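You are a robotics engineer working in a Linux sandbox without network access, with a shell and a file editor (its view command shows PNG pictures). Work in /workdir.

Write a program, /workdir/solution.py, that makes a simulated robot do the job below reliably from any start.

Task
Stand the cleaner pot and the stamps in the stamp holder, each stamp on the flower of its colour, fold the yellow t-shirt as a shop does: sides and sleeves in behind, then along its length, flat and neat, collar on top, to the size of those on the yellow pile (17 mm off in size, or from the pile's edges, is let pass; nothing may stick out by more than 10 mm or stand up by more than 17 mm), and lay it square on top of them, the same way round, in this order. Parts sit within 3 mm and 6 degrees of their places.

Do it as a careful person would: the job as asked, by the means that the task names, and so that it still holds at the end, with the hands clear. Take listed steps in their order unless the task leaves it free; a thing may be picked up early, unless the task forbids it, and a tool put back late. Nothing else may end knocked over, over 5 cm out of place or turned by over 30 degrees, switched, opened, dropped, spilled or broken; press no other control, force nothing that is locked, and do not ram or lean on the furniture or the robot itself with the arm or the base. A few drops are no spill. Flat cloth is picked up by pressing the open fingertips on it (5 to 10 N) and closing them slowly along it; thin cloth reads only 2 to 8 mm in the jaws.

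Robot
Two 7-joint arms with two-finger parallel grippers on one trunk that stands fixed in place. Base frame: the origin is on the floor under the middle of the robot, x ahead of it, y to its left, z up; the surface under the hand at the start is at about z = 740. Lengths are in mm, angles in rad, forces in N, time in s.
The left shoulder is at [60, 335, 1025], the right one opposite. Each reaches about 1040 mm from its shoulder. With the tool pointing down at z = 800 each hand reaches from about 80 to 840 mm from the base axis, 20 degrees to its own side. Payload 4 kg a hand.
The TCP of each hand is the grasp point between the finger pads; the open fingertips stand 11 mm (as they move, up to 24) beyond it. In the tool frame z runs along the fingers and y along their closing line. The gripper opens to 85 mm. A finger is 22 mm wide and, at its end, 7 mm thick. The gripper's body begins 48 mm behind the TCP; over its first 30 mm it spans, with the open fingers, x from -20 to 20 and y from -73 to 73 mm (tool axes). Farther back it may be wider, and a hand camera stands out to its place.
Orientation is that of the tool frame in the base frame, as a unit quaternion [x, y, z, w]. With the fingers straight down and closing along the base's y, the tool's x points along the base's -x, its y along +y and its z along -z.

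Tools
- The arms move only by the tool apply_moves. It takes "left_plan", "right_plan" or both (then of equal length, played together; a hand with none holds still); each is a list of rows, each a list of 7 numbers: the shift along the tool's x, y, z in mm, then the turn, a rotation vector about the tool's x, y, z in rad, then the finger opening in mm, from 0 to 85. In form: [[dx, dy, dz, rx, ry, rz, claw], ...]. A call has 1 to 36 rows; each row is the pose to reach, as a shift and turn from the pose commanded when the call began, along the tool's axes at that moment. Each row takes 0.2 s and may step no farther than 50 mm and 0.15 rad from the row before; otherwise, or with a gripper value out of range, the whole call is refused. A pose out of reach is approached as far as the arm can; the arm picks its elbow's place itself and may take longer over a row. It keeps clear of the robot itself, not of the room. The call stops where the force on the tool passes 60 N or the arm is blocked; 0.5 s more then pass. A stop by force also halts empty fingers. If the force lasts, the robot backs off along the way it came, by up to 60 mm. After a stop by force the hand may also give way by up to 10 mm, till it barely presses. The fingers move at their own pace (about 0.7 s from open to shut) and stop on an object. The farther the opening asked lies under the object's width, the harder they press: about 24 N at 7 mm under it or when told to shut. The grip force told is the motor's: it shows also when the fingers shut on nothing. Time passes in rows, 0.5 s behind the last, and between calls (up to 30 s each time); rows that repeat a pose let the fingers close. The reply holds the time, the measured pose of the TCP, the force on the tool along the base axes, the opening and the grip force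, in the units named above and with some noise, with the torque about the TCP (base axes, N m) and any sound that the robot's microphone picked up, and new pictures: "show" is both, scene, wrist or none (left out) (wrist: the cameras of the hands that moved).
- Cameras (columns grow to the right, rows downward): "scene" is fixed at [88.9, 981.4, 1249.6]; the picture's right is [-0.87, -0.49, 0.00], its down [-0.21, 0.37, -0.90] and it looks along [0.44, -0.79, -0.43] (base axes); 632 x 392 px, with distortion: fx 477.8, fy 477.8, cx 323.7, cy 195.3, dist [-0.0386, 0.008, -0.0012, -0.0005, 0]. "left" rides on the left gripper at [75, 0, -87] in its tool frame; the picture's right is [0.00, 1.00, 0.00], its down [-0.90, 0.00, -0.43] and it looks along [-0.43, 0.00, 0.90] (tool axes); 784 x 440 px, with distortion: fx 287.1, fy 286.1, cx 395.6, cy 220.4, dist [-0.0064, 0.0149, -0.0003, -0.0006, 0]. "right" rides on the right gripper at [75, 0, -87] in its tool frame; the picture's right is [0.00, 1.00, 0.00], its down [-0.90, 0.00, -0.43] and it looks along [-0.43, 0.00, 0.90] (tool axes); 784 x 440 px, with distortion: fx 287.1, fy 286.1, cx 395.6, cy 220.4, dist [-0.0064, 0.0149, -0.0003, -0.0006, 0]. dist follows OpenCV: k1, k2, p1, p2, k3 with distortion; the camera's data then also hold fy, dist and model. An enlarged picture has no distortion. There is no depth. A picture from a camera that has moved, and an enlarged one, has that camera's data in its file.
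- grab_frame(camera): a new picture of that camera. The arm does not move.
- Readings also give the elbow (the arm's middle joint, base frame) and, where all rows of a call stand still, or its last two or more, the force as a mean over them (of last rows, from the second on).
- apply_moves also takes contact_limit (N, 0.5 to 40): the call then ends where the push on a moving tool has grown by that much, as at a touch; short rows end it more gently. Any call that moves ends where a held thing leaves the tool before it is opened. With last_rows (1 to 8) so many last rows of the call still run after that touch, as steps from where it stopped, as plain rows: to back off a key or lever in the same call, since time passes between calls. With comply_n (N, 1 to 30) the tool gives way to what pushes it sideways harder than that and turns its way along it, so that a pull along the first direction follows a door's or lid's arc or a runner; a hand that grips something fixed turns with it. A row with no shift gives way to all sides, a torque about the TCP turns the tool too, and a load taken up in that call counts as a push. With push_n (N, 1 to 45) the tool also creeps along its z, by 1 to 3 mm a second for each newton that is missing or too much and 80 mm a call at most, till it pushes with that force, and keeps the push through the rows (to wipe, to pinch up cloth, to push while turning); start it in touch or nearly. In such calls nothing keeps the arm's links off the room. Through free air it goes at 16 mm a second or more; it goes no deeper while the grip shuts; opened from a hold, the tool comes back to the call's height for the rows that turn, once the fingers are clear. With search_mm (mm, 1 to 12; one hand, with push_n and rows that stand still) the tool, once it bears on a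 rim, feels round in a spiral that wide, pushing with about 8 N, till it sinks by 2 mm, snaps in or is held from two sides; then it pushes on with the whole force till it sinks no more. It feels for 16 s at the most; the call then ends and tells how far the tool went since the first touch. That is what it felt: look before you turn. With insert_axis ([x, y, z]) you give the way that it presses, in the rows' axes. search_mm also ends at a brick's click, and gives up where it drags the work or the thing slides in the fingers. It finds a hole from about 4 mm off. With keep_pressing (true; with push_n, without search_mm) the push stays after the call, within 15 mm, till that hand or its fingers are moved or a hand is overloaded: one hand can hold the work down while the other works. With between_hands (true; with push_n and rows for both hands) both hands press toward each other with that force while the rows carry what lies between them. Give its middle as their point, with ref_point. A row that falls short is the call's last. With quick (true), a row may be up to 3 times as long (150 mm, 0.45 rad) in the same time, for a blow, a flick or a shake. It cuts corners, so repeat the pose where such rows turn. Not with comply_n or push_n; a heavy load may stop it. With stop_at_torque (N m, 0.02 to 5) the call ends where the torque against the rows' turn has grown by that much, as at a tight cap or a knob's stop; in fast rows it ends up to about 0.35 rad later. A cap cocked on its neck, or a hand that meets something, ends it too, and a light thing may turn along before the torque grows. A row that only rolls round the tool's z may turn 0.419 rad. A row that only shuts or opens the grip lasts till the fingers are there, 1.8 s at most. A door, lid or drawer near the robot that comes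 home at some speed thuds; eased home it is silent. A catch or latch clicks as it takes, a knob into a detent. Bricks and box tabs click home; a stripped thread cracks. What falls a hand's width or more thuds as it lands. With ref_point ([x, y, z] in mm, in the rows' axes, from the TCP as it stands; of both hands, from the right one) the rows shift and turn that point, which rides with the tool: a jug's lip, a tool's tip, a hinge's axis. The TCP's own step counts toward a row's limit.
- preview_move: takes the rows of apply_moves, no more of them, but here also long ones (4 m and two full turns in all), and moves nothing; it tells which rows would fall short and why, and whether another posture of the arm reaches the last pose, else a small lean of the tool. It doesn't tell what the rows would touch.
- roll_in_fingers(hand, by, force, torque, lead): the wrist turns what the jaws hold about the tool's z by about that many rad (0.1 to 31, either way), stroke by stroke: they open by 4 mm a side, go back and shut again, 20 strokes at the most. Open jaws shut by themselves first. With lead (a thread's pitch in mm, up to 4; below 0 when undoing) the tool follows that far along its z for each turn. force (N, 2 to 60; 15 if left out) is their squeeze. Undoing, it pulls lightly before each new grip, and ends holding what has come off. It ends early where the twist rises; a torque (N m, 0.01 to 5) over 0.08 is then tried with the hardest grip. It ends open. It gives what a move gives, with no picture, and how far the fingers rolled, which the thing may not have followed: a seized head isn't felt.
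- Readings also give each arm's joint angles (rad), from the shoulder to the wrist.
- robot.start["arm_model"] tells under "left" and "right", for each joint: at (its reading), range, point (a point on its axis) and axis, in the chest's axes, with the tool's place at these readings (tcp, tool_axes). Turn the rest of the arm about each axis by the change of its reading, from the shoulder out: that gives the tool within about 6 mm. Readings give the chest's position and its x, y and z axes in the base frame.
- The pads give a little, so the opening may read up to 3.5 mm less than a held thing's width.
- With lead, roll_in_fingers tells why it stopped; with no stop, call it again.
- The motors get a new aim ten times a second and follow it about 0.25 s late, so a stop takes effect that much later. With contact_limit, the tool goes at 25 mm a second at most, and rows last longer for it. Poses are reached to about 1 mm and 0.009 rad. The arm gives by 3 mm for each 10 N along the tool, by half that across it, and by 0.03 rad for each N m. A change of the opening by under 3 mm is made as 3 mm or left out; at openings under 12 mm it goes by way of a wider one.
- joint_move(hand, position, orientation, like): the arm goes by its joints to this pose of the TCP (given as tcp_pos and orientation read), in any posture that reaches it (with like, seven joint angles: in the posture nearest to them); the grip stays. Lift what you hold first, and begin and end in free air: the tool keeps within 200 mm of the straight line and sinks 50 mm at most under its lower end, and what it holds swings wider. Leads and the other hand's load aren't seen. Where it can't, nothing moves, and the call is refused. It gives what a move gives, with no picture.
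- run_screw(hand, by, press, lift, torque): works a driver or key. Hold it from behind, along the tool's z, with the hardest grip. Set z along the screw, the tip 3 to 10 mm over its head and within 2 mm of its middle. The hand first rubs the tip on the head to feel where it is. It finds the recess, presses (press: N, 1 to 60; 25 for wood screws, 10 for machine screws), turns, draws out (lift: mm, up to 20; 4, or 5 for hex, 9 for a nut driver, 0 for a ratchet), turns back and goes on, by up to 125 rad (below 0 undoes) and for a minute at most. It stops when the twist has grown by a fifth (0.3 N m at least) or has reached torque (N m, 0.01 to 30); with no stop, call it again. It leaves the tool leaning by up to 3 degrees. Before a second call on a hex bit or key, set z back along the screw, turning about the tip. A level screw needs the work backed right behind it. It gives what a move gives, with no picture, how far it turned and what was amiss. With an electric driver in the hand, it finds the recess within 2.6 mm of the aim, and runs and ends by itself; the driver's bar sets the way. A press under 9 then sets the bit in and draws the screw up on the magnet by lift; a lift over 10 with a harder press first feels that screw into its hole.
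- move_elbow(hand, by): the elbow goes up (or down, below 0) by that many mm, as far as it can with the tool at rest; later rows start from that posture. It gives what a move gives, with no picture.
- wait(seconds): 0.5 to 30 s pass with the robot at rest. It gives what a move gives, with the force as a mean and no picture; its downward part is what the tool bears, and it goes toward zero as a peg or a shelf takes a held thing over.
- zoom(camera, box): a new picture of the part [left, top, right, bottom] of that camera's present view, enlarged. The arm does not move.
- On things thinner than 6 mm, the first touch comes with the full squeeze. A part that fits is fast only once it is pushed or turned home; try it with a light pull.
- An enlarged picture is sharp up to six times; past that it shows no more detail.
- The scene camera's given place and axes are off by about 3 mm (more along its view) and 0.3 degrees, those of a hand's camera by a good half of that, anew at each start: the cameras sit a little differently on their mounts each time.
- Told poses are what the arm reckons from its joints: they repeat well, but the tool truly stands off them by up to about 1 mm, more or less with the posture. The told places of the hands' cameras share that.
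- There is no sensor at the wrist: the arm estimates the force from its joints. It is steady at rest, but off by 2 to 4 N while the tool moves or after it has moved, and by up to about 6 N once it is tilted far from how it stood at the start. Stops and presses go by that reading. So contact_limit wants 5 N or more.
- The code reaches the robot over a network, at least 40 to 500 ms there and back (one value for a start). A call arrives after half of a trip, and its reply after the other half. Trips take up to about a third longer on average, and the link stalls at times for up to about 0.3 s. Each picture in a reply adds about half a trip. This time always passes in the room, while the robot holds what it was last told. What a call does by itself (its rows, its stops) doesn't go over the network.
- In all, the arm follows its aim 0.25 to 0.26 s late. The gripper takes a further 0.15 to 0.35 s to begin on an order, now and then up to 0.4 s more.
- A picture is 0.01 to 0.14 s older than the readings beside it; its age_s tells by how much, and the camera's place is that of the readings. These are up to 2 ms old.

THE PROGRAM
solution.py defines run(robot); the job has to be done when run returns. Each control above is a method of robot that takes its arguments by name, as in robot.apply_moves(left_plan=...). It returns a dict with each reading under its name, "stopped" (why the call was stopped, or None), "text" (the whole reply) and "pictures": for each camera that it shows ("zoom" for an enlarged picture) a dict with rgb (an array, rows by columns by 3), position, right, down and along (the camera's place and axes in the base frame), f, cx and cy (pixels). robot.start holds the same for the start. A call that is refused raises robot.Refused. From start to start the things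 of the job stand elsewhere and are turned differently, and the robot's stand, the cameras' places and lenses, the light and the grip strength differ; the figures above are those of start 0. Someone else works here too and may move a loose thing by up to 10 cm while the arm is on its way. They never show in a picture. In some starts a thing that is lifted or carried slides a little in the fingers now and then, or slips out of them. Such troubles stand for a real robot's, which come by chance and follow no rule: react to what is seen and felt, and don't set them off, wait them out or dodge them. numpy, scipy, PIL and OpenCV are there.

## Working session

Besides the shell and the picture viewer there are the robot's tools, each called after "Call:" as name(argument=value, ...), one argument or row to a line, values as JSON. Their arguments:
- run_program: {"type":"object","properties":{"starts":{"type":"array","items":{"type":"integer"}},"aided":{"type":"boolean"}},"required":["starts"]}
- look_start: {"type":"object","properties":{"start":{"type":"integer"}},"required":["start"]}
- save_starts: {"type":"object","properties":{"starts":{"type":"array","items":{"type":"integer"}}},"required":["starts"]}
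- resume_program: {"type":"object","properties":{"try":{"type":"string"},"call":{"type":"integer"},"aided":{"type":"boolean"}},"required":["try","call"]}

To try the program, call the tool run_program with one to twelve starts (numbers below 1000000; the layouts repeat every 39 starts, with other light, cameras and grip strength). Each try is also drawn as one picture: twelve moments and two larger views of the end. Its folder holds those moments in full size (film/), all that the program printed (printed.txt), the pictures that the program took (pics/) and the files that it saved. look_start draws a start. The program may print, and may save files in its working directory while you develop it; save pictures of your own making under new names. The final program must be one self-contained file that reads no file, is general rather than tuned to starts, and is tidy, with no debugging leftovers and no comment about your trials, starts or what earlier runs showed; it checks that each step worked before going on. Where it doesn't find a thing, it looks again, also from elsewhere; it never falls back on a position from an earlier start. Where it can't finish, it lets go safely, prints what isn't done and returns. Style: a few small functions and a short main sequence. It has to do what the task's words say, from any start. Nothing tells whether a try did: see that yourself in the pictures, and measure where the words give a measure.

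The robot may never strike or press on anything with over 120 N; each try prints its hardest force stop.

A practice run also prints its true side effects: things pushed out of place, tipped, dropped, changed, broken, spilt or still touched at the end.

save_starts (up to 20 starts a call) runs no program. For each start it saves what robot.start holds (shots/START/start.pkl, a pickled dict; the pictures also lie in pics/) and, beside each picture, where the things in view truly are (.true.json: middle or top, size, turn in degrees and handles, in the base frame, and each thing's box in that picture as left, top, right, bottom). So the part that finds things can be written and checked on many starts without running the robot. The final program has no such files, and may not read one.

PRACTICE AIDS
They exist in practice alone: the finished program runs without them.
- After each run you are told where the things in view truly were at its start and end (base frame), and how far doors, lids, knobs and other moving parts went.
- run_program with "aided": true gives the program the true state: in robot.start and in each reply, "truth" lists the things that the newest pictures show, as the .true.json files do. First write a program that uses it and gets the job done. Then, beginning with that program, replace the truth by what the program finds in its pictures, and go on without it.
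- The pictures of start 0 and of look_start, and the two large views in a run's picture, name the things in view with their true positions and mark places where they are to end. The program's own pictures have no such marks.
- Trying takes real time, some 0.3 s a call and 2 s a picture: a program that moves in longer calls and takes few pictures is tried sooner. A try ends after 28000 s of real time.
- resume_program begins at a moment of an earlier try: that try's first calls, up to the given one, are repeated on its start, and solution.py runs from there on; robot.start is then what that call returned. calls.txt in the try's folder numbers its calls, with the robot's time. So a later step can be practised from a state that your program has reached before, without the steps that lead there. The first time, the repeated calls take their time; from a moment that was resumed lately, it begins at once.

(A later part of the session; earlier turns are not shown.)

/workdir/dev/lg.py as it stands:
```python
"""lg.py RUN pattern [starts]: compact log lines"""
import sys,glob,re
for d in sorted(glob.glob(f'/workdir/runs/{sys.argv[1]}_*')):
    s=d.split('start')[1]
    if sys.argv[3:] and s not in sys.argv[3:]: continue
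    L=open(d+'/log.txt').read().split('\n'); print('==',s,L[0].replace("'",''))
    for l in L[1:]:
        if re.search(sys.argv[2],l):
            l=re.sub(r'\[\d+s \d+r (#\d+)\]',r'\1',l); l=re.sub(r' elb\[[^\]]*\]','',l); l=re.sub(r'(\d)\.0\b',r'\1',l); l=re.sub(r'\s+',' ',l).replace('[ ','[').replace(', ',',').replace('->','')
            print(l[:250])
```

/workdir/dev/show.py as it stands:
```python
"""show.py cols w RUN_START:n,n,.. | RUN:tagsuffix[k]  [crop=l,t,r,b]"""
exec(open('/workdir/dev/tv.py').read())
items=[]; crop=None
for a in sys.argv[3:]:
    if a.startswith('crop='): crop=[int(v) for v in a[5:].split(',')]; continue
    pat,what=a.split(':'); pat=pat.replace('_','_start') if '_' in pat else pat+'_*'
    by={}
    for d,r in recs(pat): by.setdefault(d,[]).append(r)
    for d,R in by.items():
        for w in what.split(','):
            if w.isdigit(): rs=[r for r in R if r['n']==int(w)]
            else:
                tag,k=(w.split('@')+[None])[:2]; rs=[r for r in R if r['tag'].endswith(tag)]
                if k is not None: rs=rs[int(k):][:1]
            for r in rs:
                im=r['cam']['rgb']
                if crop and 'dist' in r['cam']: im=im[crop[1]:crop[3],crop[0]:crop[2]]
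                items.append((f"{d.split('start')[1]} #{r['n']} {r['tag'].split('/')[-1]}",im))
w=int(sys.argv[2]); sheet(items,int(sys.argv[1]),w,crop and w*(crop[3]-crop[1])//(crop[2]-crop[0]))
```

Call:
run_program(
  starts=[195,200,202,197,208,210,218,219,232,226,207,222],
  aided=true,
)

```text
start 195: the program ran to its end; ended at 555 s after 226 calls; force stops 0; side effects: none; picture: runs/019_start195/film.png
truly, at the start (base frame, mm): red fabric stamp middle [400.0, 541.0, 764.0], turned -64.0 degrees; blue fabric stamp middle [437.0, 249.0, 764.0], turned -86.0 degrees; green fabric stamp middle [364.0, 431.0, 764.0], turned -52.0 degrees; purple fabric stamp middle [446.0, 479.0, 764.0], turned -11.0 degrees; pink fabric stamp middle [440.0, 320.0, 764.0], turned -90.0 degrees; orange fabric stamp middle [479.0, 381.0, 764.0], turned -86.0 degrees; cleaner pot middle [707.0, -271.0, 769.0], turned 169.0 degrees; yellow t-shirt middle [576.0, 1.0, 742.0], its own corners (two of the hem, then the upper outer ends) [[321.0, 129.0, 742.0], [373.0, -200.0, 742.0], [729.0, -230.0, 743.0], [650.0, 268.0, 743.0]], the middle of its top edge [776.0, 33.0, 742.0], 100% lying open; stamp holder middle [621.0, 400.0, 751.0], turned -90.0 degrees
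truly, at the end (base frame, mm): red fabric stamp middle [556.0, 457.0, 777.0], turned -90.0 degrees; blue fabric stamp middle [555.0, 400.0, 777.0], turned -90.0 degrees; green fabric stamp middle [556.0, 343.0, 777.0], turned -90.0 degrees; purple fabric stamp middle [622.0, 458.0, 777.0], turned -90.0 degrees; pink fabric stamp middle [621.0, 400.0, 777.0], turned -90.0 degrees; orange fabric stamp middle [621.0, 342.0, 777.0], turned -90.0 degrees; cleaner pot middle [683.0, 399.0, 782.0], turned -120.0 degrees; yellow t-shirt middle [489.0, -50.0, 745.0], its own corners (two of the hem, then the upper outer ends) [[400.0, 186.0, 747.0], [634.0, 168.0, 747.0], [701.0, -176.0, 742.0], [496.0, -161.0, 747.0]], the middle of its top edge [450.0, -246.0, 742.0], 79% lying open; folded yellow t-shirt middle [490.0, -423.0, 771.0], turned -72.0 degrees; folded yellow t-shirt middle [492.0, -428.0, 750.0], turned -74.0 degrees; stamp holder middle [621.0, 400.0, 751.0], turned -90.0 degrees
Not done: the t-shirt's sides are not folded neatly

start 200: the program ran to its end; ended at 342 s after 177 calls; force stops 0; side effects: shirt on the floor; picture: runs/019_start200/film.png
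truly, at the start (base frame, mm): red fabric stamp middle [333.0, 562.0, 764.0], turned -87.0 degrees; blue fabric stamp middle [400.0, 339.0, 764.0], turned -100.0 degrees; green fabric stamp middle [307.0, 460.0, 764.0], turned -136.0 degrees; purple fabric stamp middle [502.0, 587.0, 764.0], turned -67.0 degrees; pink fabric stamp middle [317.0, 256.0, 764.0], turned -105.0 degrees; orange fabric stamp middle [371.0, 403.0, 764.0], turned -89.0 degrees; cleaner pot middle [621.0, -222.0, 769.0], turned -86.0 degrees; yellow t-shirt middle [526.0, 51.0, 742.0], its own corners (two of the hem, then the upper outer ends) [[271.0, 179.0, 742.0], [323.0, -150.0, 742.0], [679.0, -180.0, 743.0], [600.0, 318.0, 743.0]], the middle of its top edge [726.0, 83.0, 742.0], 100% lying open; stamp holder middle [571.0, 450.0, 751.0], turned -90.0 degrees; folded yellow t-shirt middle [414.0, -280.0, 771.0], turned -85.0 degrees; leaflet middle [824.0, 478.0, 873.0], turned -98.0 degrees; folded yellow t-shirt middle [416.0, -285.0, 750.0], turned -88.0 degrees
truly, at the end (base frame, mm): red fabric stamp middle [506.0, 509.0, 777.0], turned -90.0 degrees; blue fabric stamp middle [506.0, 450.0, 777.0], turned -90.0 degrees; green fabric stamp middle [505.0, 393.0, 777.0], turned -90.0 degrees; purple fabric stamp middle [572.0, 508.0, 777.0], turned -90.0 degrees; pink fabric stamp middle [572.0, 450.0, 777.0], turned -90.0 degrees; orange fabric stamp middle [572.0, 392.0, 777.0], turned -90.0 degrees; cleaner pot middle [633.0, 450.0, 782.0], turned -41.0 degrees; yellow t-shirt middle [200.0, -231.0, 28.0], its own corners (two of the hem, then the upper outer ends) [[225.0, -172.0, 25.0], [224.0, -118.0, 26.0], [120.0, -289.0, 20.0], [199.0, -174.0, 31.0]], the middle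 of its top edge [117.0, -184.0, 49.0], 22% lying open; stamp holder middle [571.0, 450.0, 751.0], turned -90.0 degrees; folded yellow t-shirt middle [414.0, -280.0, 771.0], turned -85.0 degrees; folded yellow t-shirt middle [416.0, -285.0, 750.0], turned -88.0 degrees

start 202: the program ran to its end; ended at 375 s after 196 calls; force stops 0; side effects: none; picture: runs/019_start202/film.png
truly, at the start (base frame, mm): red fabric stamp middle [336.0, 517.0, 764.0], turned -72.0 degrees; blue fabric stamp middle [438.0, 221.0, 764.0], turned -109.0 degrees; green fabric stamp middle [393.0, 336.0, 764.0], turned 149.0 degrees; purple fabric stamp middle [343.0, 450.0, 764.0], turned -69.0 degrees; pink fabric stamp middle [311.0, 360.0, 764.0], turned -115.0 degrees; orange fabric stamp middle [436.0, 451.0, 764.0], turned -160.0 degrees; cleaner pot middle [744.0, -298.0, 769.0], turned -146.0 degrees; yellow t-shirt middle [526.0, 1.0, 742.0], its own corners (two of the hem, then the upper outer ends) [[271.0, 129.0, 742.0], [323.0, -200.0, 742.0], [679.0, -230.0, 743.0], [600.0, 268.0, 743.0]], the middle of its top edge [726.0, 33.0, 742.0], 100% lying open; stamp holder middle [571.0, 400.0, 751.0], turned -90.0 degrees; leaflet middle [878.0, 448.0, 873.0], turned -91.0 degrees
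truly, at the end (base frame, mm): red fabric stamp middle [506.0, 459.0, 777.0], turned -90.0 degrees; blue fabric stamp middle [505.0, 400.0, 777.0], turned -89.0 degrees; green fabric stamp middle [507.0, 343.0, 777.0], turned 90.0 degrees; purple fabric stamp middle [572.0, 458.0, 777.0], turned -90.0 degrees; pink fabric stamp middle [571.0, 400.0, 777.0], turned -90.0 degrees; orange fabric stamp middle [572.0, 342.0, 777.0], turned -90.0 degrees; cleaner pot middle [633.0, 401.0, 782.0], turned -58.0 degrees; yellow t-shirt middle [484.0, -393.0, 793.0], its own corners (two of the hem, then the upper outer ends) [[548.0, -337.0, 789.0], [571.0, -408.0, 790.0], [502.0, -336.0, 791.0], [547.0, -420.0, 794.0]], the middle of its top edge [592.0, -358.0, 783.0], 29% lying open; folded yellow t-shirt middle [490.0, -391.0, 771.0], turned -71.0 degrees; folded yellow t-shirt middle [492.0, -396.0, 750.0], turned -74.0 degrees; stamp holder middle [571.0, 400.0, 751.0], turned -90.0 degrees

start 197: the program ran to its end; ended at 398 s after 197 calls; force stops 0; side effects: none; picture: runs/019_start197/film.png
truly, at the start (base frame, mm): red fabric stamp middle [399.0, 452.0, 764.0], turned -70.0 degrees; blue fabric stamp middle [368.0, 104.0, 764.0], turned -48.0 degrees; green fabric stamp middle [411.0, 216.0, 764.0], turned -56.0 degrees; purple fabric stamp middle [299.0, 316.0, 764.0], turned -177.0 degrees; pink fabric stamp middle [299.0, 139.0, 764.0], turned -81.0 degrees; orange fabric stamp middle [419.0, 373.0, 764.0], turned -49.0 degrees; cleaner pot middle [698.0, -400.0, 769.0], turned -105.0 degrees; yellow t-shirt middle [526.0, -99.0, 742.0], its own corners (two of the hem, then the upper outer ends) [[271.0, 29.0, 742.0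], [323.0, -300.0, 742.0], [679.0, -330.0, 743.0], [600.0, 168.0, 743.0]], the middle of its top edge [726.0, -67.0, 742.0], 100% lying open; stamp holder middle [571.0, 300.0, 751.0], turned -90.0 degrees; leaflet middle [791.0, 310.0, 873.0], turned -92.0 degrees
truly, at the end (base frame, mm): red fabric stamp middle [506.0, 358.0, 777.0], turned -90.0 degrees; blue fabric stamp middle [505.0, 301.0, 777.0], turned -90.0 degrees; green fabric stamp middle [506.0, 243.0, 777.0], turned -90.0 degrees; purple fabric stamp middle [572.0, 358.0, 777.0], turned -89.0 degrees; pink fabric stamp middle [571.0, 301.0, 777.0], turned -90.0 degrees; orange fabric stamp middle [571.0, 242.0, 777.0], turned -90.0 degrees; cleaner pot middle [633.0, 301.0, 782.0], turned -22.0 degrees; yellow t-shirt middle [492.0, -519.0, 793.0], its own corners (two of the hem, then the upper outer ends) [[564.0, -453.0, 788.0], [572.0, -529.0, 790.0], [508.0, -450.0, 792.0], [547.0, -546.0, 795.0]], the middle of its top edge [598.0, -487.0, 783.0], 28% lying open; folded yellow t-shirt middle [499.0, -511.0, 771.0], turned -75.0 degrees; folded yellow t-shirt middle [501.0, -513.0, 750.0], turned -78.0 degrees; stamp holder middle [571.0, 300.0, 751.0], turned -90.0 degrees

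start 208: the program ran to its end; ended at 464 s after 197 calls; force stops 0; side effects: none; picture: runs/019_start208/film.png
truly, at the start (base frame, mm): red fabric stamp middle [514.0, 565.0, 764.0], turned 35.0 degrees; blue fabric stamp middle [439.0, 225.0, 764.0], turned -91.0 degrees; green fabric stamp middle [397.0, 399.0, 764.0], turned 159.0 degrees; purple fabric stamp middle [423.0, 475.0, 764.0], turned -53.0 degrees; pink fabric stamp middle [421.0, 321.0, 764.0], turned -67.0 degrees; orange fabric stamp middle [504.0, 429.0, 764.0], turned -95.0 degrees; cleaner pot middle [876.0, -381.0, 769.0], turned 89.0 degrees; yellow t-shirt middle [626.0, 1.0, 742.0], its own corners (two of the hem, then the upper outer ends) [[371.0, 129.0, 742.0], [423.0, -200.0, 742.0], [779.0, -230.0, 743.0], [700.0, 268.0, 743.0]], the middle of its top edge [826.0, 33.0, 742.0], 100% lying open; stamp holder middle [671.0, 400.0, 751.0], turned -90.0 degrees; leaflet middle [911.0, 334.0, 873.0], turned -90.0 degrees
truly, at the end (base frame, mm): red fabric stamp middle [606.0, 458.0, 777.0], turned 91.0 degrees; blue fabric stamp middle [606.0, 400.0, 777.0], turned -90.0 degrees; green fabric stamp middle [605.0, 343.0, 777.0], turned 90.0 degrees; purple fabric stamp middle [671.0, 459.0, 777.0], turned -90.0 degrees; pink fabric stamp middle [671.0, 400.0, 777.0], turned -90.0 degrees; orange fabric stamp middle [671.0, 343.0, 777.0], turned -90.0 degrees; cleaner pot middle [733.0, 400.0, 782.0], turned -135.0 degrees; yellow t-shirt middle [620.0, -351.0, 795.0], its own corners (two of the hem, then the upper outer ends) [[708.0, -320.0, 790.0], [689.0, -389.0, 790.0], [664.0, -303.0, 792.0], [647.0, -401.0, 795.0]], the middle of its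 top edge [730.0, -368.0, 783.0], 27% lying open; folded yellow t-shirt middle [629.0, -351.0, 771.0], turned -103.0 degrees; folded yellow t-shirt middle [625.0, -362.0, 750.0], turned -106.0 degrees; stamp holder middle [671.0, 400.0, 751.0], turned -90.0 degrees

start 210: the program ran to its end; ended at 390 s after 200 calls; force stops 0; side effects: none; picture: runs/019_start210/film.png
truly, at the start (base frame, mm): red fabric stamp middle [444.0, 487.0, 764.0], turned -73.0 degrees; blue fabric stamp middle [589.0, 193.0, 764.0], turned -150.0 degrees; green fabric stamp middle [424.0, 372.0, 764.0], turned -23.0 degrees; purple fabric stamp middle [493.0, 422.0, 764.0], turned -113.0 degrees; pink fabric stamp middle [394.0, 288.0, 764.0], turned -69.0 degrees; orange fabric stamp middle [498.0, 335.0, 764.0], turned -117.0 degrees; cleaner pot middle [727.0, -384.0, 769.0], turned 20.0 degrees; yellow t-shirt middle [626.0, -49.0, 742.0], its own corners (two of the hem, then the upper outer ends) [[371.0, 79.0, 742.0], [423.0, -250.0, 742.0], [779.0, -280.0, 743.0], [700.0, 218.0, 743.0]], the middle of its top edge [826.0, -17.0, 742.0], 100% lying open; stamp holder middle [671.0, 350.0, 751.0], turned -90.0 degrees; leaflet middle [916.0, 374.0, 873.0], turned -100.0 degrees
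truly, at the end (base frame, mm): red fabric stamp middle [605.0, 407.0, 777.0], turned -90.0 degrees; blue fabric stamp middle [605.0, 350.0, 777.0], turned -90.0 degrees; green fabric stamp middle [605.0, 291.0, 777.0], turned -90.0 degrees; purple fabric stamp middle [671.0, 408.0, 777.0], turned -90.0 degrees; pink fabric stamp middle [671.0, 351.0, 777.0], turned -90.0 degrees; orange fabric stamp middle [671.0, 293.0, 777.0], turned -90.0 degrees; cleaner pot middle [732.0, 350.0, 782.0], turned 105.0 degrees; yellow t-shirt middle [519.0, -456.0, 793.0], its own corners (two of the hem, then the upper outer ends) [[608.0, -433.0, 791.0], [600.0, -508.0, 791.0], [546.0, -425.0, 789.0], [554.0, -507.0, 794.0]], the middle of its top edge [632.0, -462.0, 783.0], 28% lying open; folded yellow t-shirt middle [530.0, -450.0, 771.0], turned -96.0 degrees; folded yellow t-shirt middle [527.0, -463.0, 750.0], turned -98.0 degrees; stamp holder middle [670.0, 350.0, 751.0], turned -90.0 degrees

start 218: the program ran to its end; ended at 622 s after 293 calls; force stops 0; side effects: none; picture: runs/019_start218/film.png
truly, at the start (base frame, mm): red fabric stamp middle [536.0, 365.0, 764.0], turned -83.0 degrees; blue fabric stamp middle [565.0, 86.0, 764.0], turned -121.0 degrees; green fabric stamp middle [600.0, 184.0, 764.0], turned -78.0 degrees; purple fabric stamp middle [540.0, 253.0, 764.0], turned -110.0 degrees; pink fabric stamp middle [502.0, 136.0, 764.0], turned -56.0 degrees; orange fabric stamp middle [621.0, 302.0, 764.0], turned -112.0 degrees; cleaner pot middle [769.0, -400.0, 769.0], turned -130.0 degrees; yellow t-shirt middle [726.0, -149.0, 742.0], its own corners (two of the hem, then the upper outer ends) [[471.0, -21.0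, 742.0], [523.0, -350.0, 742.0], [879.0, -381.0, 743.0], [800.0, 118.0, 743.0]], the middle of its top edge [926.0, -118.0, 742.0], 100% lying open; stamp holder middle [771.0, 250.0, 751.0], turned -90.0 degrees
truly, at the end (base frame, mm): red fabric stamp middle [706.0, 309.0, 777.0], turned -90.0 degrees; blue fabric stamp middle [705.0, 250.0, 777.0], turned -89.0 degrees; green fabric stamp middle [706.0, 193.0, 777.0], turned -90.0 degrees; purple fabric stamp middle [772.0, 308.0, 777.0], turned -89.0 degrees; pink fabric stamp middle [771.0, 251.0, 777.0], turned -90.0 degrees; orange fabric stamp middle [771.0, 192.0, 777.0], turned -90.0 degrees; cleaner pot middle [833.0, 250.0, 782.0], turned -62.0 degrees; yellow t-shirt middle [600.0, -124.0, 744.0], its own corners (two of the hem, then the upper outer ends) [[514.0, 111.0, 759.0], [736.0, 94.0, 742.0], [809.0, -253.0, 746.0], [616.0, -235.0, 749.0]], the middle of its top edge [557.0, -319.0, 742.0], 80% lying open; folded yellow t-shirt middle [656.0, -569.0, 771.0], turned -75.0 degrees; folded yellow t-shirt middle [658.0, -571.0, 750.0], turned -77.0 degrees
Not done: the t-shirt's sides are not folded neatly

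start 219: the program ran to its end; ended at 412 s after 196 calls; force stops 0; side effects: none; picture: runs/019_start219/film.png
truly, at the start (base frame, mm): red fabric stamp middle [520.0, 453.0, 764.0], turned -102.0 degrees; blue fabric stamp middle [600.0, 159.0, 764.0], turned -142.0 degrees; green fabric stamp middle [507.0, 298.0, 764.0], turned -67.0 degrees; purple fabric stamp middle [648.0, 447.0, 764.0], turned -105.0 degrees; pink fabric stamp middle [464.0, 161.0, 764.0], turned -42.0 degrees; orange fabric stamp middle [579.0, 279.0, 764.0], turned -162.0 degrees; cleaner pot middle [929.0, -316.0, 769.0], turned 118.0 degrees; yellow t-shirt middle [676.0, -99.0, 742.0], its own corners (two of the hem, then the upper outer ends) [[421.0, 29.0, 742.0], [473.0, -300.0, 742.0], [829.0, -331.0, 743.0], [750.0, 168.0, 743.0]], the middle of its top edge [876.0, -67.0, 742.0], 100% lying open; stamp holder middle [721.0, 300.0, 751.0], turned -90.0 degrees
truly, at the end (base frame, mm): red fabric stamp middle [655.0, 359.0, 777.0], turned -90.0 degrees; blue fabric stamp middle [656.0, 301.0, 777.0], turned -90.0 degrees; green fabric stamp middle [656.0, 242.0, 777.0], turned -90.0 degrees; purple fabric stamp middle [722.0, 359.0, 777.0], turned -90.0 degrees; pink fabric stamp middle [722.0, 301.0, 777.0], turned -90.0 degrees; orange fabric stamp middle [723.0, 242.0, 777.0], turned -90.0 degrees; cleaner pot middle [784.0, 301.0, 782.0], turned -128.0 degrees; yellow t-shirt middle [620.0, -488.0, 794.0], its own corners (two of the hem, then the upper outer ends) [[711.0, -481.0, 788.0], [678.0, -566.0, 792.0], [642.0, -465.0, 788.0], [634.0, -555.0, 798.0]], the middle of its top edge [721.0, -541.0, 783.0], 28% lying open; folded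 yellow t-shirt middle [646.0, -500.0, 771.0], turned -115.0 degrees; folded yellow t-shirt middle [632.0, -489.0, 750.0], turned -118.0 degrees

start 232: the program ran to its end; ended at 428 s after 214 calls; force stops 0; side effects: none; picture: runs/019_start232/film.png
truly, at the start (base frame, mm): red fabric stamp middle [567.0, 612.0, 764.0], turned -59.0 degrees; blue fabric stamp middle [664.0, 323.0, 764.0], turned 13.0 degrees; green fabric stamp middle [566.0, 370.0, 764.0], turned -42.0 degrees; purple fabric stamp middle [579.0, 530.0, 764.0], turned -88.0 degrees; pink fabric stamp middle [511.0, 304.0, 764.0], turned -92.0 degrees; orange fabric stamp middle [478.0, 408.0, 764.0], turned -127.0 degrees; cleaner pot middle [828.0, -214.0, 769.0], turned 90.0 degrees; yellow t-shirt middle [676.0, 51.0, 742.0], its own corners (two of the hem, then the upper outer ends) [[421.0, 179.0, 742.0], [473.0, -150.0, 742.0], [829.0, -181.0, 743.0], [750.0, 318.0, 743.0]], the middle of its top edge [876.0, 83.0, 742.0], 100% lying open; stamp holder middle [721.0, 450.0, 751.0], turned -90.0 degrees
truly, at the end (base frame, mm): red fabric stamp middle [655.0, 508.0, 777.0], turned -90.0 degrees; blue fabric stamp middle [655.0, 450.0, 777.0], turned 90.0 degrees; green fabric stamp middle [656.0, 392.0, 777.0], turned -90.0 degrees; purple fabric stamp middle [722.0, 509.0, 777.0], turned -90.0 degrees; pink fabric stamp middle [722.0, 451.0, 777.0], turned -90.0 degrees; orange fabric stamp middle [721.0, 393.0, 777.0], turned -90.0 degrees; cleaner pot middle [784.0, 450.0, 782.0], turned 134.0 degrees; yellow t-shirt middle [545.0, -303.0, 802.0], its own corners (two of the hem, then the upper outer ends) [[641.0, -272.0, 783.0], [507.0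, -239.0, 786.0], [536.0, -368.0, 789.0], [545.0, -278.0, 782.0]], the middle of its top edge [616.0, -313.0, 783.0], 23% lying open; folded yellow t-shirt middle [564.0, -310.0, 771.0], turned -93.0 degrees; folded yellow t-shirt middle [563.0, -321.0, 750.0], turned -95.0 degrees; stamp holder middle [721.0, 450.0, 751.0], turned -90.0 degrees

start 226: the program ran to its end; ended at 363 s after 193 calls; force stops 0; side effects: none; picture: runs/019_start226/film.png
truly, at the start (base frame, mm): red fabric stamp middle [515.0, 540.0, 764.0], turned -99.0 degrees; blue fabric stamp middle [511.0, 215.0, 764.0], turned -176.0 degrees; green fabric stamp middle [380.0, 421.0, 764.0], turned -57.0 degrees; purple fabric stamp middle [460.0, 473.0, 764.0], turned -98.0 degrees; pink fabric stamp middle [423.0, 241.0, 764.0], turned -39.0 degrees; orange fabric stamp middle [470.0, 375.0, 764.0], turned -89.0 degrees; cleaner pot middle [741.0, -306.0, 769.0], turned 173.0 degrees; yellow t-shirt middle [576.0, 1.0, 742.0], its own corners (two of the hem, then the upper outer ends) [[321.0, 129.0, 742.0], [373.0, -200.0, 742.0], [729.0, -230.0, 743.0], [650.0, 268.0, 743.0]], the middle of its top edge [776.0, 33.0, 742.0], 100% lying open; stamp holder middle [621.0, 400.0, 751.0], turned -90.0 degrees; folded yellow t-shirt middle [501.0, -329.0, 771.0], turned -75.0 degrees
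truly, at the end (base frame, mm): red fabric stamp middle [556.0, 458.0, 777.0], turned -90.0 degrees; blue fabric stamp middle [555.0, 400.0, 777.0], turned -90.0 degrees; green fabric stamp middle [556.0, 343.0, 777.0], turned -90.0 degrees; purple fabric stamp middle [621.0, 458.0, 777.0], turned -90.0 degrees; pink fabric stamp middle [622.0, 400.0, 777.0], turned -90.0 degrees; orange fabric stamp middle [622.0, 342.0, 777.0], turned -90.0 degrees; cleaner pot middle [683.0, 400.0, 782.0], turned -124.0 degrees; yellow t-shirt middle [498.0, -339.0, 795.0], its own corners (two of the hem, then the upper outer ends) [[568.0, -286.0, 789.0], [591.0, -362.0, 792.0], [506.0, -311.0, 787.0], [560.0, -375.0, 800.0]], the middle of its top edge [609.0, -314.0, 783.0], 28% lying open; folded yellow t-shirt middle [501.0, -329.0, 771.0], turned -75.0 degrees; folded yellow t-shirt middle [504.0, -331.0, 750.0], turned -78.0 degrees; stamp holder middle [621.0, 400.0, 751.0], turned -90.0 degrees

start 207: the program ran to its end; ended at 378 s after 193 calls; force stops 0; side effects: none; picture: runs/019_start207/film.png
truly, at the start (base frame, mm): red fabric stamp middle [464.0, 371.0, 764.0], turned -66.0 degrees; blue fabric stamp middle [610.0, 96.0, 764.0], turned -108.0 degrees; green fabric stamp middle [456.0, 277.0, 764.0], turned 168.0 degrees; purple fabric stamp middle [538.0, 344.0, 764.0], turned -127.0 degrees; pink fabric stamp middle [545.0, 129.0, 764.0], turned 82.0 degrees; orange fabric stamp middle [472.0, 121.0, 764.0], turned -124.0 degrees; cleaner pot middle [908.0, -477.0, 769.0], turned -176.0 degrees; yellow t-shirt middle [676.0, -149.0, 742.0], its own corners (two of the hem, then the upper outer ends) [[421.0, -21.0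, 742.0], [473.0, -350.0, 742.0], [829.0, -381.0, 743.0], [750.0, 118.0, 743.0]], the middle of its top edge [876.0, -117.0, 742.0], 100% lying open; stamp holder middle [721.0, 250.0, 751.0], turned -90.0 degrees
truly, at the end (base frame, mm): red fabric stamp middle [657.0, 308.0, 777.0], turned -90.0 degrees; blue fabric stamp middle [657.0, 250.0, 777.0], turned -90.0 degrees; green fabric stamp middle [655.0, 191.0, 777.0], turned 90.0 degrees; purple fabric stamp middle [722.0, 308.0, 777.0], turned -90.0 degrees; pink fabric stamp middle [721.0, 250.0, 777.0], turned 90.0 degrees; orange fabric stamp middle [721.0, 192.0, 777.0], turned -90.0 degrees; cleaner pot middle [784.0, 250.0, 782.0], turned -73.0 degrees; yellow t-shirt middle [601.0, -587.0, 795.0], its own corners (two of the hem, then the upper outer ends) [[666.0, -518.0, 785.0], [706.0, -592.0, 788.0], [586.0, -548.0, 792.0], [664.0, -617.0, 802.0]], the middle of its top edge [705.0, -543.0, 783.0], 27% lying open; folded yellow t-shirt middle [612.0, -565.0, 771.0], turned -68.0 degrees; folded yellow t-shirt middle [614.0, -572.0, 750.0], turned -71.0 degrees

start 222: the program ran to its end; ended at 524 s after 233 calls; force stops 0; side effects: none; picture: runs/019_start222/film.png
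truly, at the start (base frame, mm): red fabric stamp middle [409.0, 368.0, 764.0], turned -95.0 degrees; blue fabric stamp middle [593.0, 109.0, 764.0], turned -2.0 degrees; green fabric stamp middle [410.0, 286.0, 764.0], turned 148.0 degrees; purple fabric stamp middle [594.0, 399.0, 764.0], turned -85.0 degrees; pink fabric stamp middle [398.0, 151.0, 764.0], turned -22.0 degrees; orange fabric stamp middle [533.0, 261.0, 764.0], turned -65.0 degrees; cleaner pot middle [865.0, -454.0, 769.0], turned 108.0 degrees; yellow t-shirt middle [626.0, -149.0, 742.0], its own corners (two of the hem, then the upper outer ends) [[371.0, -21.0, 742.0], [423.0, -350.0, 742.0], [779.0, -381.0, 743.0], [700.0, 118.0, 743.0]], the middle of its top edge [826.0, -117.0, 742.0], 100% lying open; stamp holder middle [671.0, 250.0, 751.0], turned -90.0 degrees; folded yellow t-shirt middle [571.0, -552.0, 771.0], turned -108.0 degrees; folded yellow t-shirt middle [566.0, -559.0, 750.0], turned -111.0 degrees
truly, at the end (base frame, mm): red fabric stamp middle [606.0, 308.0, 777.0], turned -90.0 degrees; blue fabric stamp middle [605.0, 249.0, 777.0], turned -90.0 degrees; green fabric stamp middle [606.0, 192.0, 777.0], turned 90.0 degrees; purple fabric stamp middle [672.0, 307.0, 777.0], turned -90.0 degrees; pink fabric stamp middle [672.0, 250.0, 777.0], turned -90.0 degrees; orange fabric stamp middle [672.0, 192.0, 777.0], turned -90.0 degrees; cleaner pot middle [734.0, 250.0, 782.0], turned -158.0 degrees; yellow t-shirt middle [506.0, -140.0, 744.0], its own corners (two of the hem, then the upper outer ends) [[410.0, 100.0, 753.0], [653.0, 77.0, 743.0], [714.0, -269.0, 742.0], [504.0, -257.0, 748.0]], the middle of its top edge [463.0, -335.0, 742.0], 80% lying open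; folded yellow t-shirt middle [571.0, -552.0, 771.0], turned -108.0 degrees; folded yellow t-shirt middle [566.0, -559.0, 750.0], turned -111.0 degrees
Not done: the t-shirt's sides are not folded neatly
```

```bash
cd /workdir; python3 dev/lg.py 019 '!!|onpile|^hang|^laid|False' | grep -v "insert\|held thing left" | sed 's/{wipe2: \([0-9]*\).*z4/\1 z4/; s/array//g' | cut -c1-200; python3 dev/show.py 4 470 019:fold_shirt@-1 crop=250,0,540,230; cp viz/s.png viz/a.png;  python3 dev/show.py 4 470 019:snap@-1; python3 -c "
import cv2,numpy as np
a,b=cv2.imread('viz/a.png'),cv2.imread('viz/s.png'); cv2.imwrite('viz/s.png',np.vstack([a,b]))"
```

```text
== 195 layout 0 24 z4: 22, open4: 26, wipe4: 12, tilt4: 55, drag: 45}
#176 is_strip  False 
#193 is_strip  False 
#210 is_strip  False 
#219 lies_flat  False 
== 197 layout 2 34 z4: 22, open4: 26, wipe4: 12, tilt4: 45, drag: 45}
hang [-83.7 -88.5 -102.2 84.8 -203.3 71. -186.4 -111.3] [1029. 1019. 870. 875.] [([-125. ,62.5]),([-123.7,-66.1])]
laid [107. -85.6 82.1 80.3 -108.2 75.2 -105.2 -108.3] [819. 832. 800. 795.] [([40.9,64. ]),([46.9,-67.1])]
onpile [105.7 -93.5 91.7 84.8 -108.9 76.4 -106.1 -108. ] hem [77.6 33.7 63.7 -41.5] neck [100.6 -8.6] 818 [[499,-511,771],-75,0]
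== 200 layout 5 34 z4: 32, open4: 44, wipe4: 0, tilt4: 45, drag: 45}
 !! #170 apply_moves fold_shirt/stack/stack None ['left hand out of reach,approached as far as the arm can: row 29 (row 29: the arm would meet the other arm; short by 3 mm and 0.017 rad)'] [63.9,100,1
#170 follow  False l[284. -204.6 969.1 40.1 -5.6 191.7] w8.4 r[310.5 -325.5 976.8 28. 21.4 191.6] w4.1
hang [-43.9 -45.9 -52. 104. -223.2 85.3 -142.1 -50.8] [1005. 781. 876. 957.] [([-118.2,87.8]),([-105.6,-35.3])]
 !! #172 apply_moves fold_shirt/stack/stack None ['left hand out of reach,approached as far as the arm can: row 4 (row 4: the arm would meet the other arm; short by 11 mm and 0 rad)','right hand out o
onpile [-108.4 -2.3 -137.3 168.1 -336.7 105.3 -307.5 25.4] hem [-173.2 126.9 -168. 180.7] neck [-281.8 127.2] 83 [[414,-280,771],-85,0]
== 202 layout 7 24 z4: 28, open4: 40, wipe4: 12, tilt4: 55, drag: 45}
hang [-102.7 -90.7 -88.5 75.1 -204.5 83.3 -203.2 -90.1] [1007. 1002. 848. 868.] [([-128.6,62.4]),([-124.6,-60.7])]
laid [84.9 -91.3 95.8 71.4 -103.2 87.7 -104.9 -90.9] [826. 833. 793. 796.] [([39.7,63.1]),([45.6,-63. ])]
onpile [87.6 -98.6 95.8 89.4 -107.9 86.2 -104.9 -90.9] hem [71. 28.2 68.9 -46.4] neck [105.4 -6.3] 820 [[490,-391,771],-71,0]
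== 207 layout 12 24 z4: 28, open4: 40, wipe4: 12, tilt4: 55, drag: 45}
hang [-118.7 -53. -124. 112.8 -221.7 88.8 -230.3 -76.5] [1023. 1011. 859. 879.] [([-146.2,82.2]),([-143. ,-39.9])]
laid [72.2 -55.4 58.2 105.6 -126.9 91.2 -122. -83.2] [837. 833. 805. 790.] [([21.3,81.4]),([28.1,-42.9])]
onpile [99.3 -93.3 84.4 75.6 -109.3 71.5 -103.3 -107.7] hem [70.3 20.7 77.5 -63.1] neck [96.1 -17.8] 824 [[612,-565,771],-68,0]
== 208 layout 13 24 z4: 32, open4: 44, wipe4: 0, tilt4: 55, drag: 45}
hang [-95.6 76.9 -208.2 76.6 -192.6 -113.6 -61.6 -76.4] [977. 869. 888. 1013.] [([-126.3,57.2]),([-124. ,-60.9])]
laid [82.3 78.5 -97.3 84.7 -88.4 -107.9 114.7 -72.1] [837. 806. 801. 816.] [([32.1,62. ]),([43. ,-59.5])]
onpile [88.8 86.1 -102.4 84.6 -92.3 -108.8 113. -78.6] hem [73.4 44.7 69.8 -26.7] neck [105.3 2.6] 823 [[629,-351,771],-103,0]
== 210 layout 15 34 z4: 28, open4: 40, wipe4: 12, tilt4: 45, drag: 45}
hang [-65.8 -51. -97.9 75.8 -207.7 82.2 -185.1 -103.6] [1019. 1026. 872. 864.] [([-124.5,63.6]),([-124.7,-65. ])]
laid [89.7 -90. 82.2 82. -104.7 85.3 -104.8 -104.3] [824. 841. 802. 788.] [([39.5,65. ]),([47.7,-67.3])]
onpile [95.7 88.1 -105.7 85.3 -105.8 -104.3 99.2 -96.2] hem [76.8 22.4 74.7 -53. ] neck [103. -4.6] 821 [[530,-450,771],-96,0]
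== 218 layout 23 24 z4: 32, open4: 44, wipe4: 0, tilt4: 55, drag: 45}
#235 is_strip  False 
#252 is_strip  False 
#269 is_strip  False 
#286 is_strip  False 
== 219 layout 24 34 z4: 28, open4: 40, wipe4: 12, tilt4: 45, drag: 45}
hang [-150.1 125.5 -266.1 120.1 -242.5 -57. -117. 9.5] [991. 874. 893. 1004.] [([-179.6,119. ]),([-177.2,-7.4])]
laid [14.6 131. -138.8 136.5 -136.3 -45.2 47.6 -15. ] [821. 770. 772. 827.] [([-10.5,121.8]),([-4. ,-5.9])]
onpile [86.8 72.4 -105.8 81.3 -98.1 -106.7 107.2 -84.1] hem [66.9 35.2 73.7 -55.8] neck [101.8 -14.7] 831 [[646,-500,771],-115,0]
== 222 layout 27 34 z4: 22, open4: 26, wipe4: 12, tilt4: 45, drag: 45}
#175 is_strip  False 
#192 is_strip  False 
#209 is_strip  False 
#226 is_strip  False 
== 226 layout 31 34 z4: 32, open4: 44, wipe4: 0, tilt4: 45, drag: 45}
hang [-89.9 -91.3 -82.6 73.7 -212.4 80.7 -197.1 -100. ] [997. 1004. 867. 859.] [([-128.9,66.1]),([-122.7,-67.9])]
laid [90.8 -90.6 97.9 73.5 -103.1 85.6 -102.1 -101.4] [820. 819. 804. 792.] [([39.5,66.1]),([46.8,-69.5])]
onpile [95.4 -100.2 99.3 78.3 -104.8 87.1 -102.1 -101.4] hem [75.5 22.6 77.4 -56.8] neck [107.6 -15.3] 831 [[501,-329,771],-75,0]
== 232 layout 37 24 z4: 22, open4: 26, wipe4: 12, tilt4: 55, drag: 45}
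#173 is_strip  False 
hang [-55.4 -81.9 -59.7 80. -235.1 56.4 -158.3 -87.6] [986. 792. 883. 957.] [([-124.6,62.5]),([-124. ,-64.8])]
laid [97. -59.9 71.4 77.5 -96.5 73.1 -75. -98.4] [787. 805. 827. 799.] [([29.1,63.8]),([34.5,-64.6])]
onpile [97. -57.9 81.2 85.7 -110.6 74.7 -80. -97.6] hem [74.4 39.5 -60.4 69. ] neck [50.5 -2.1] 838 [[564,-310,771],-93,0]
```

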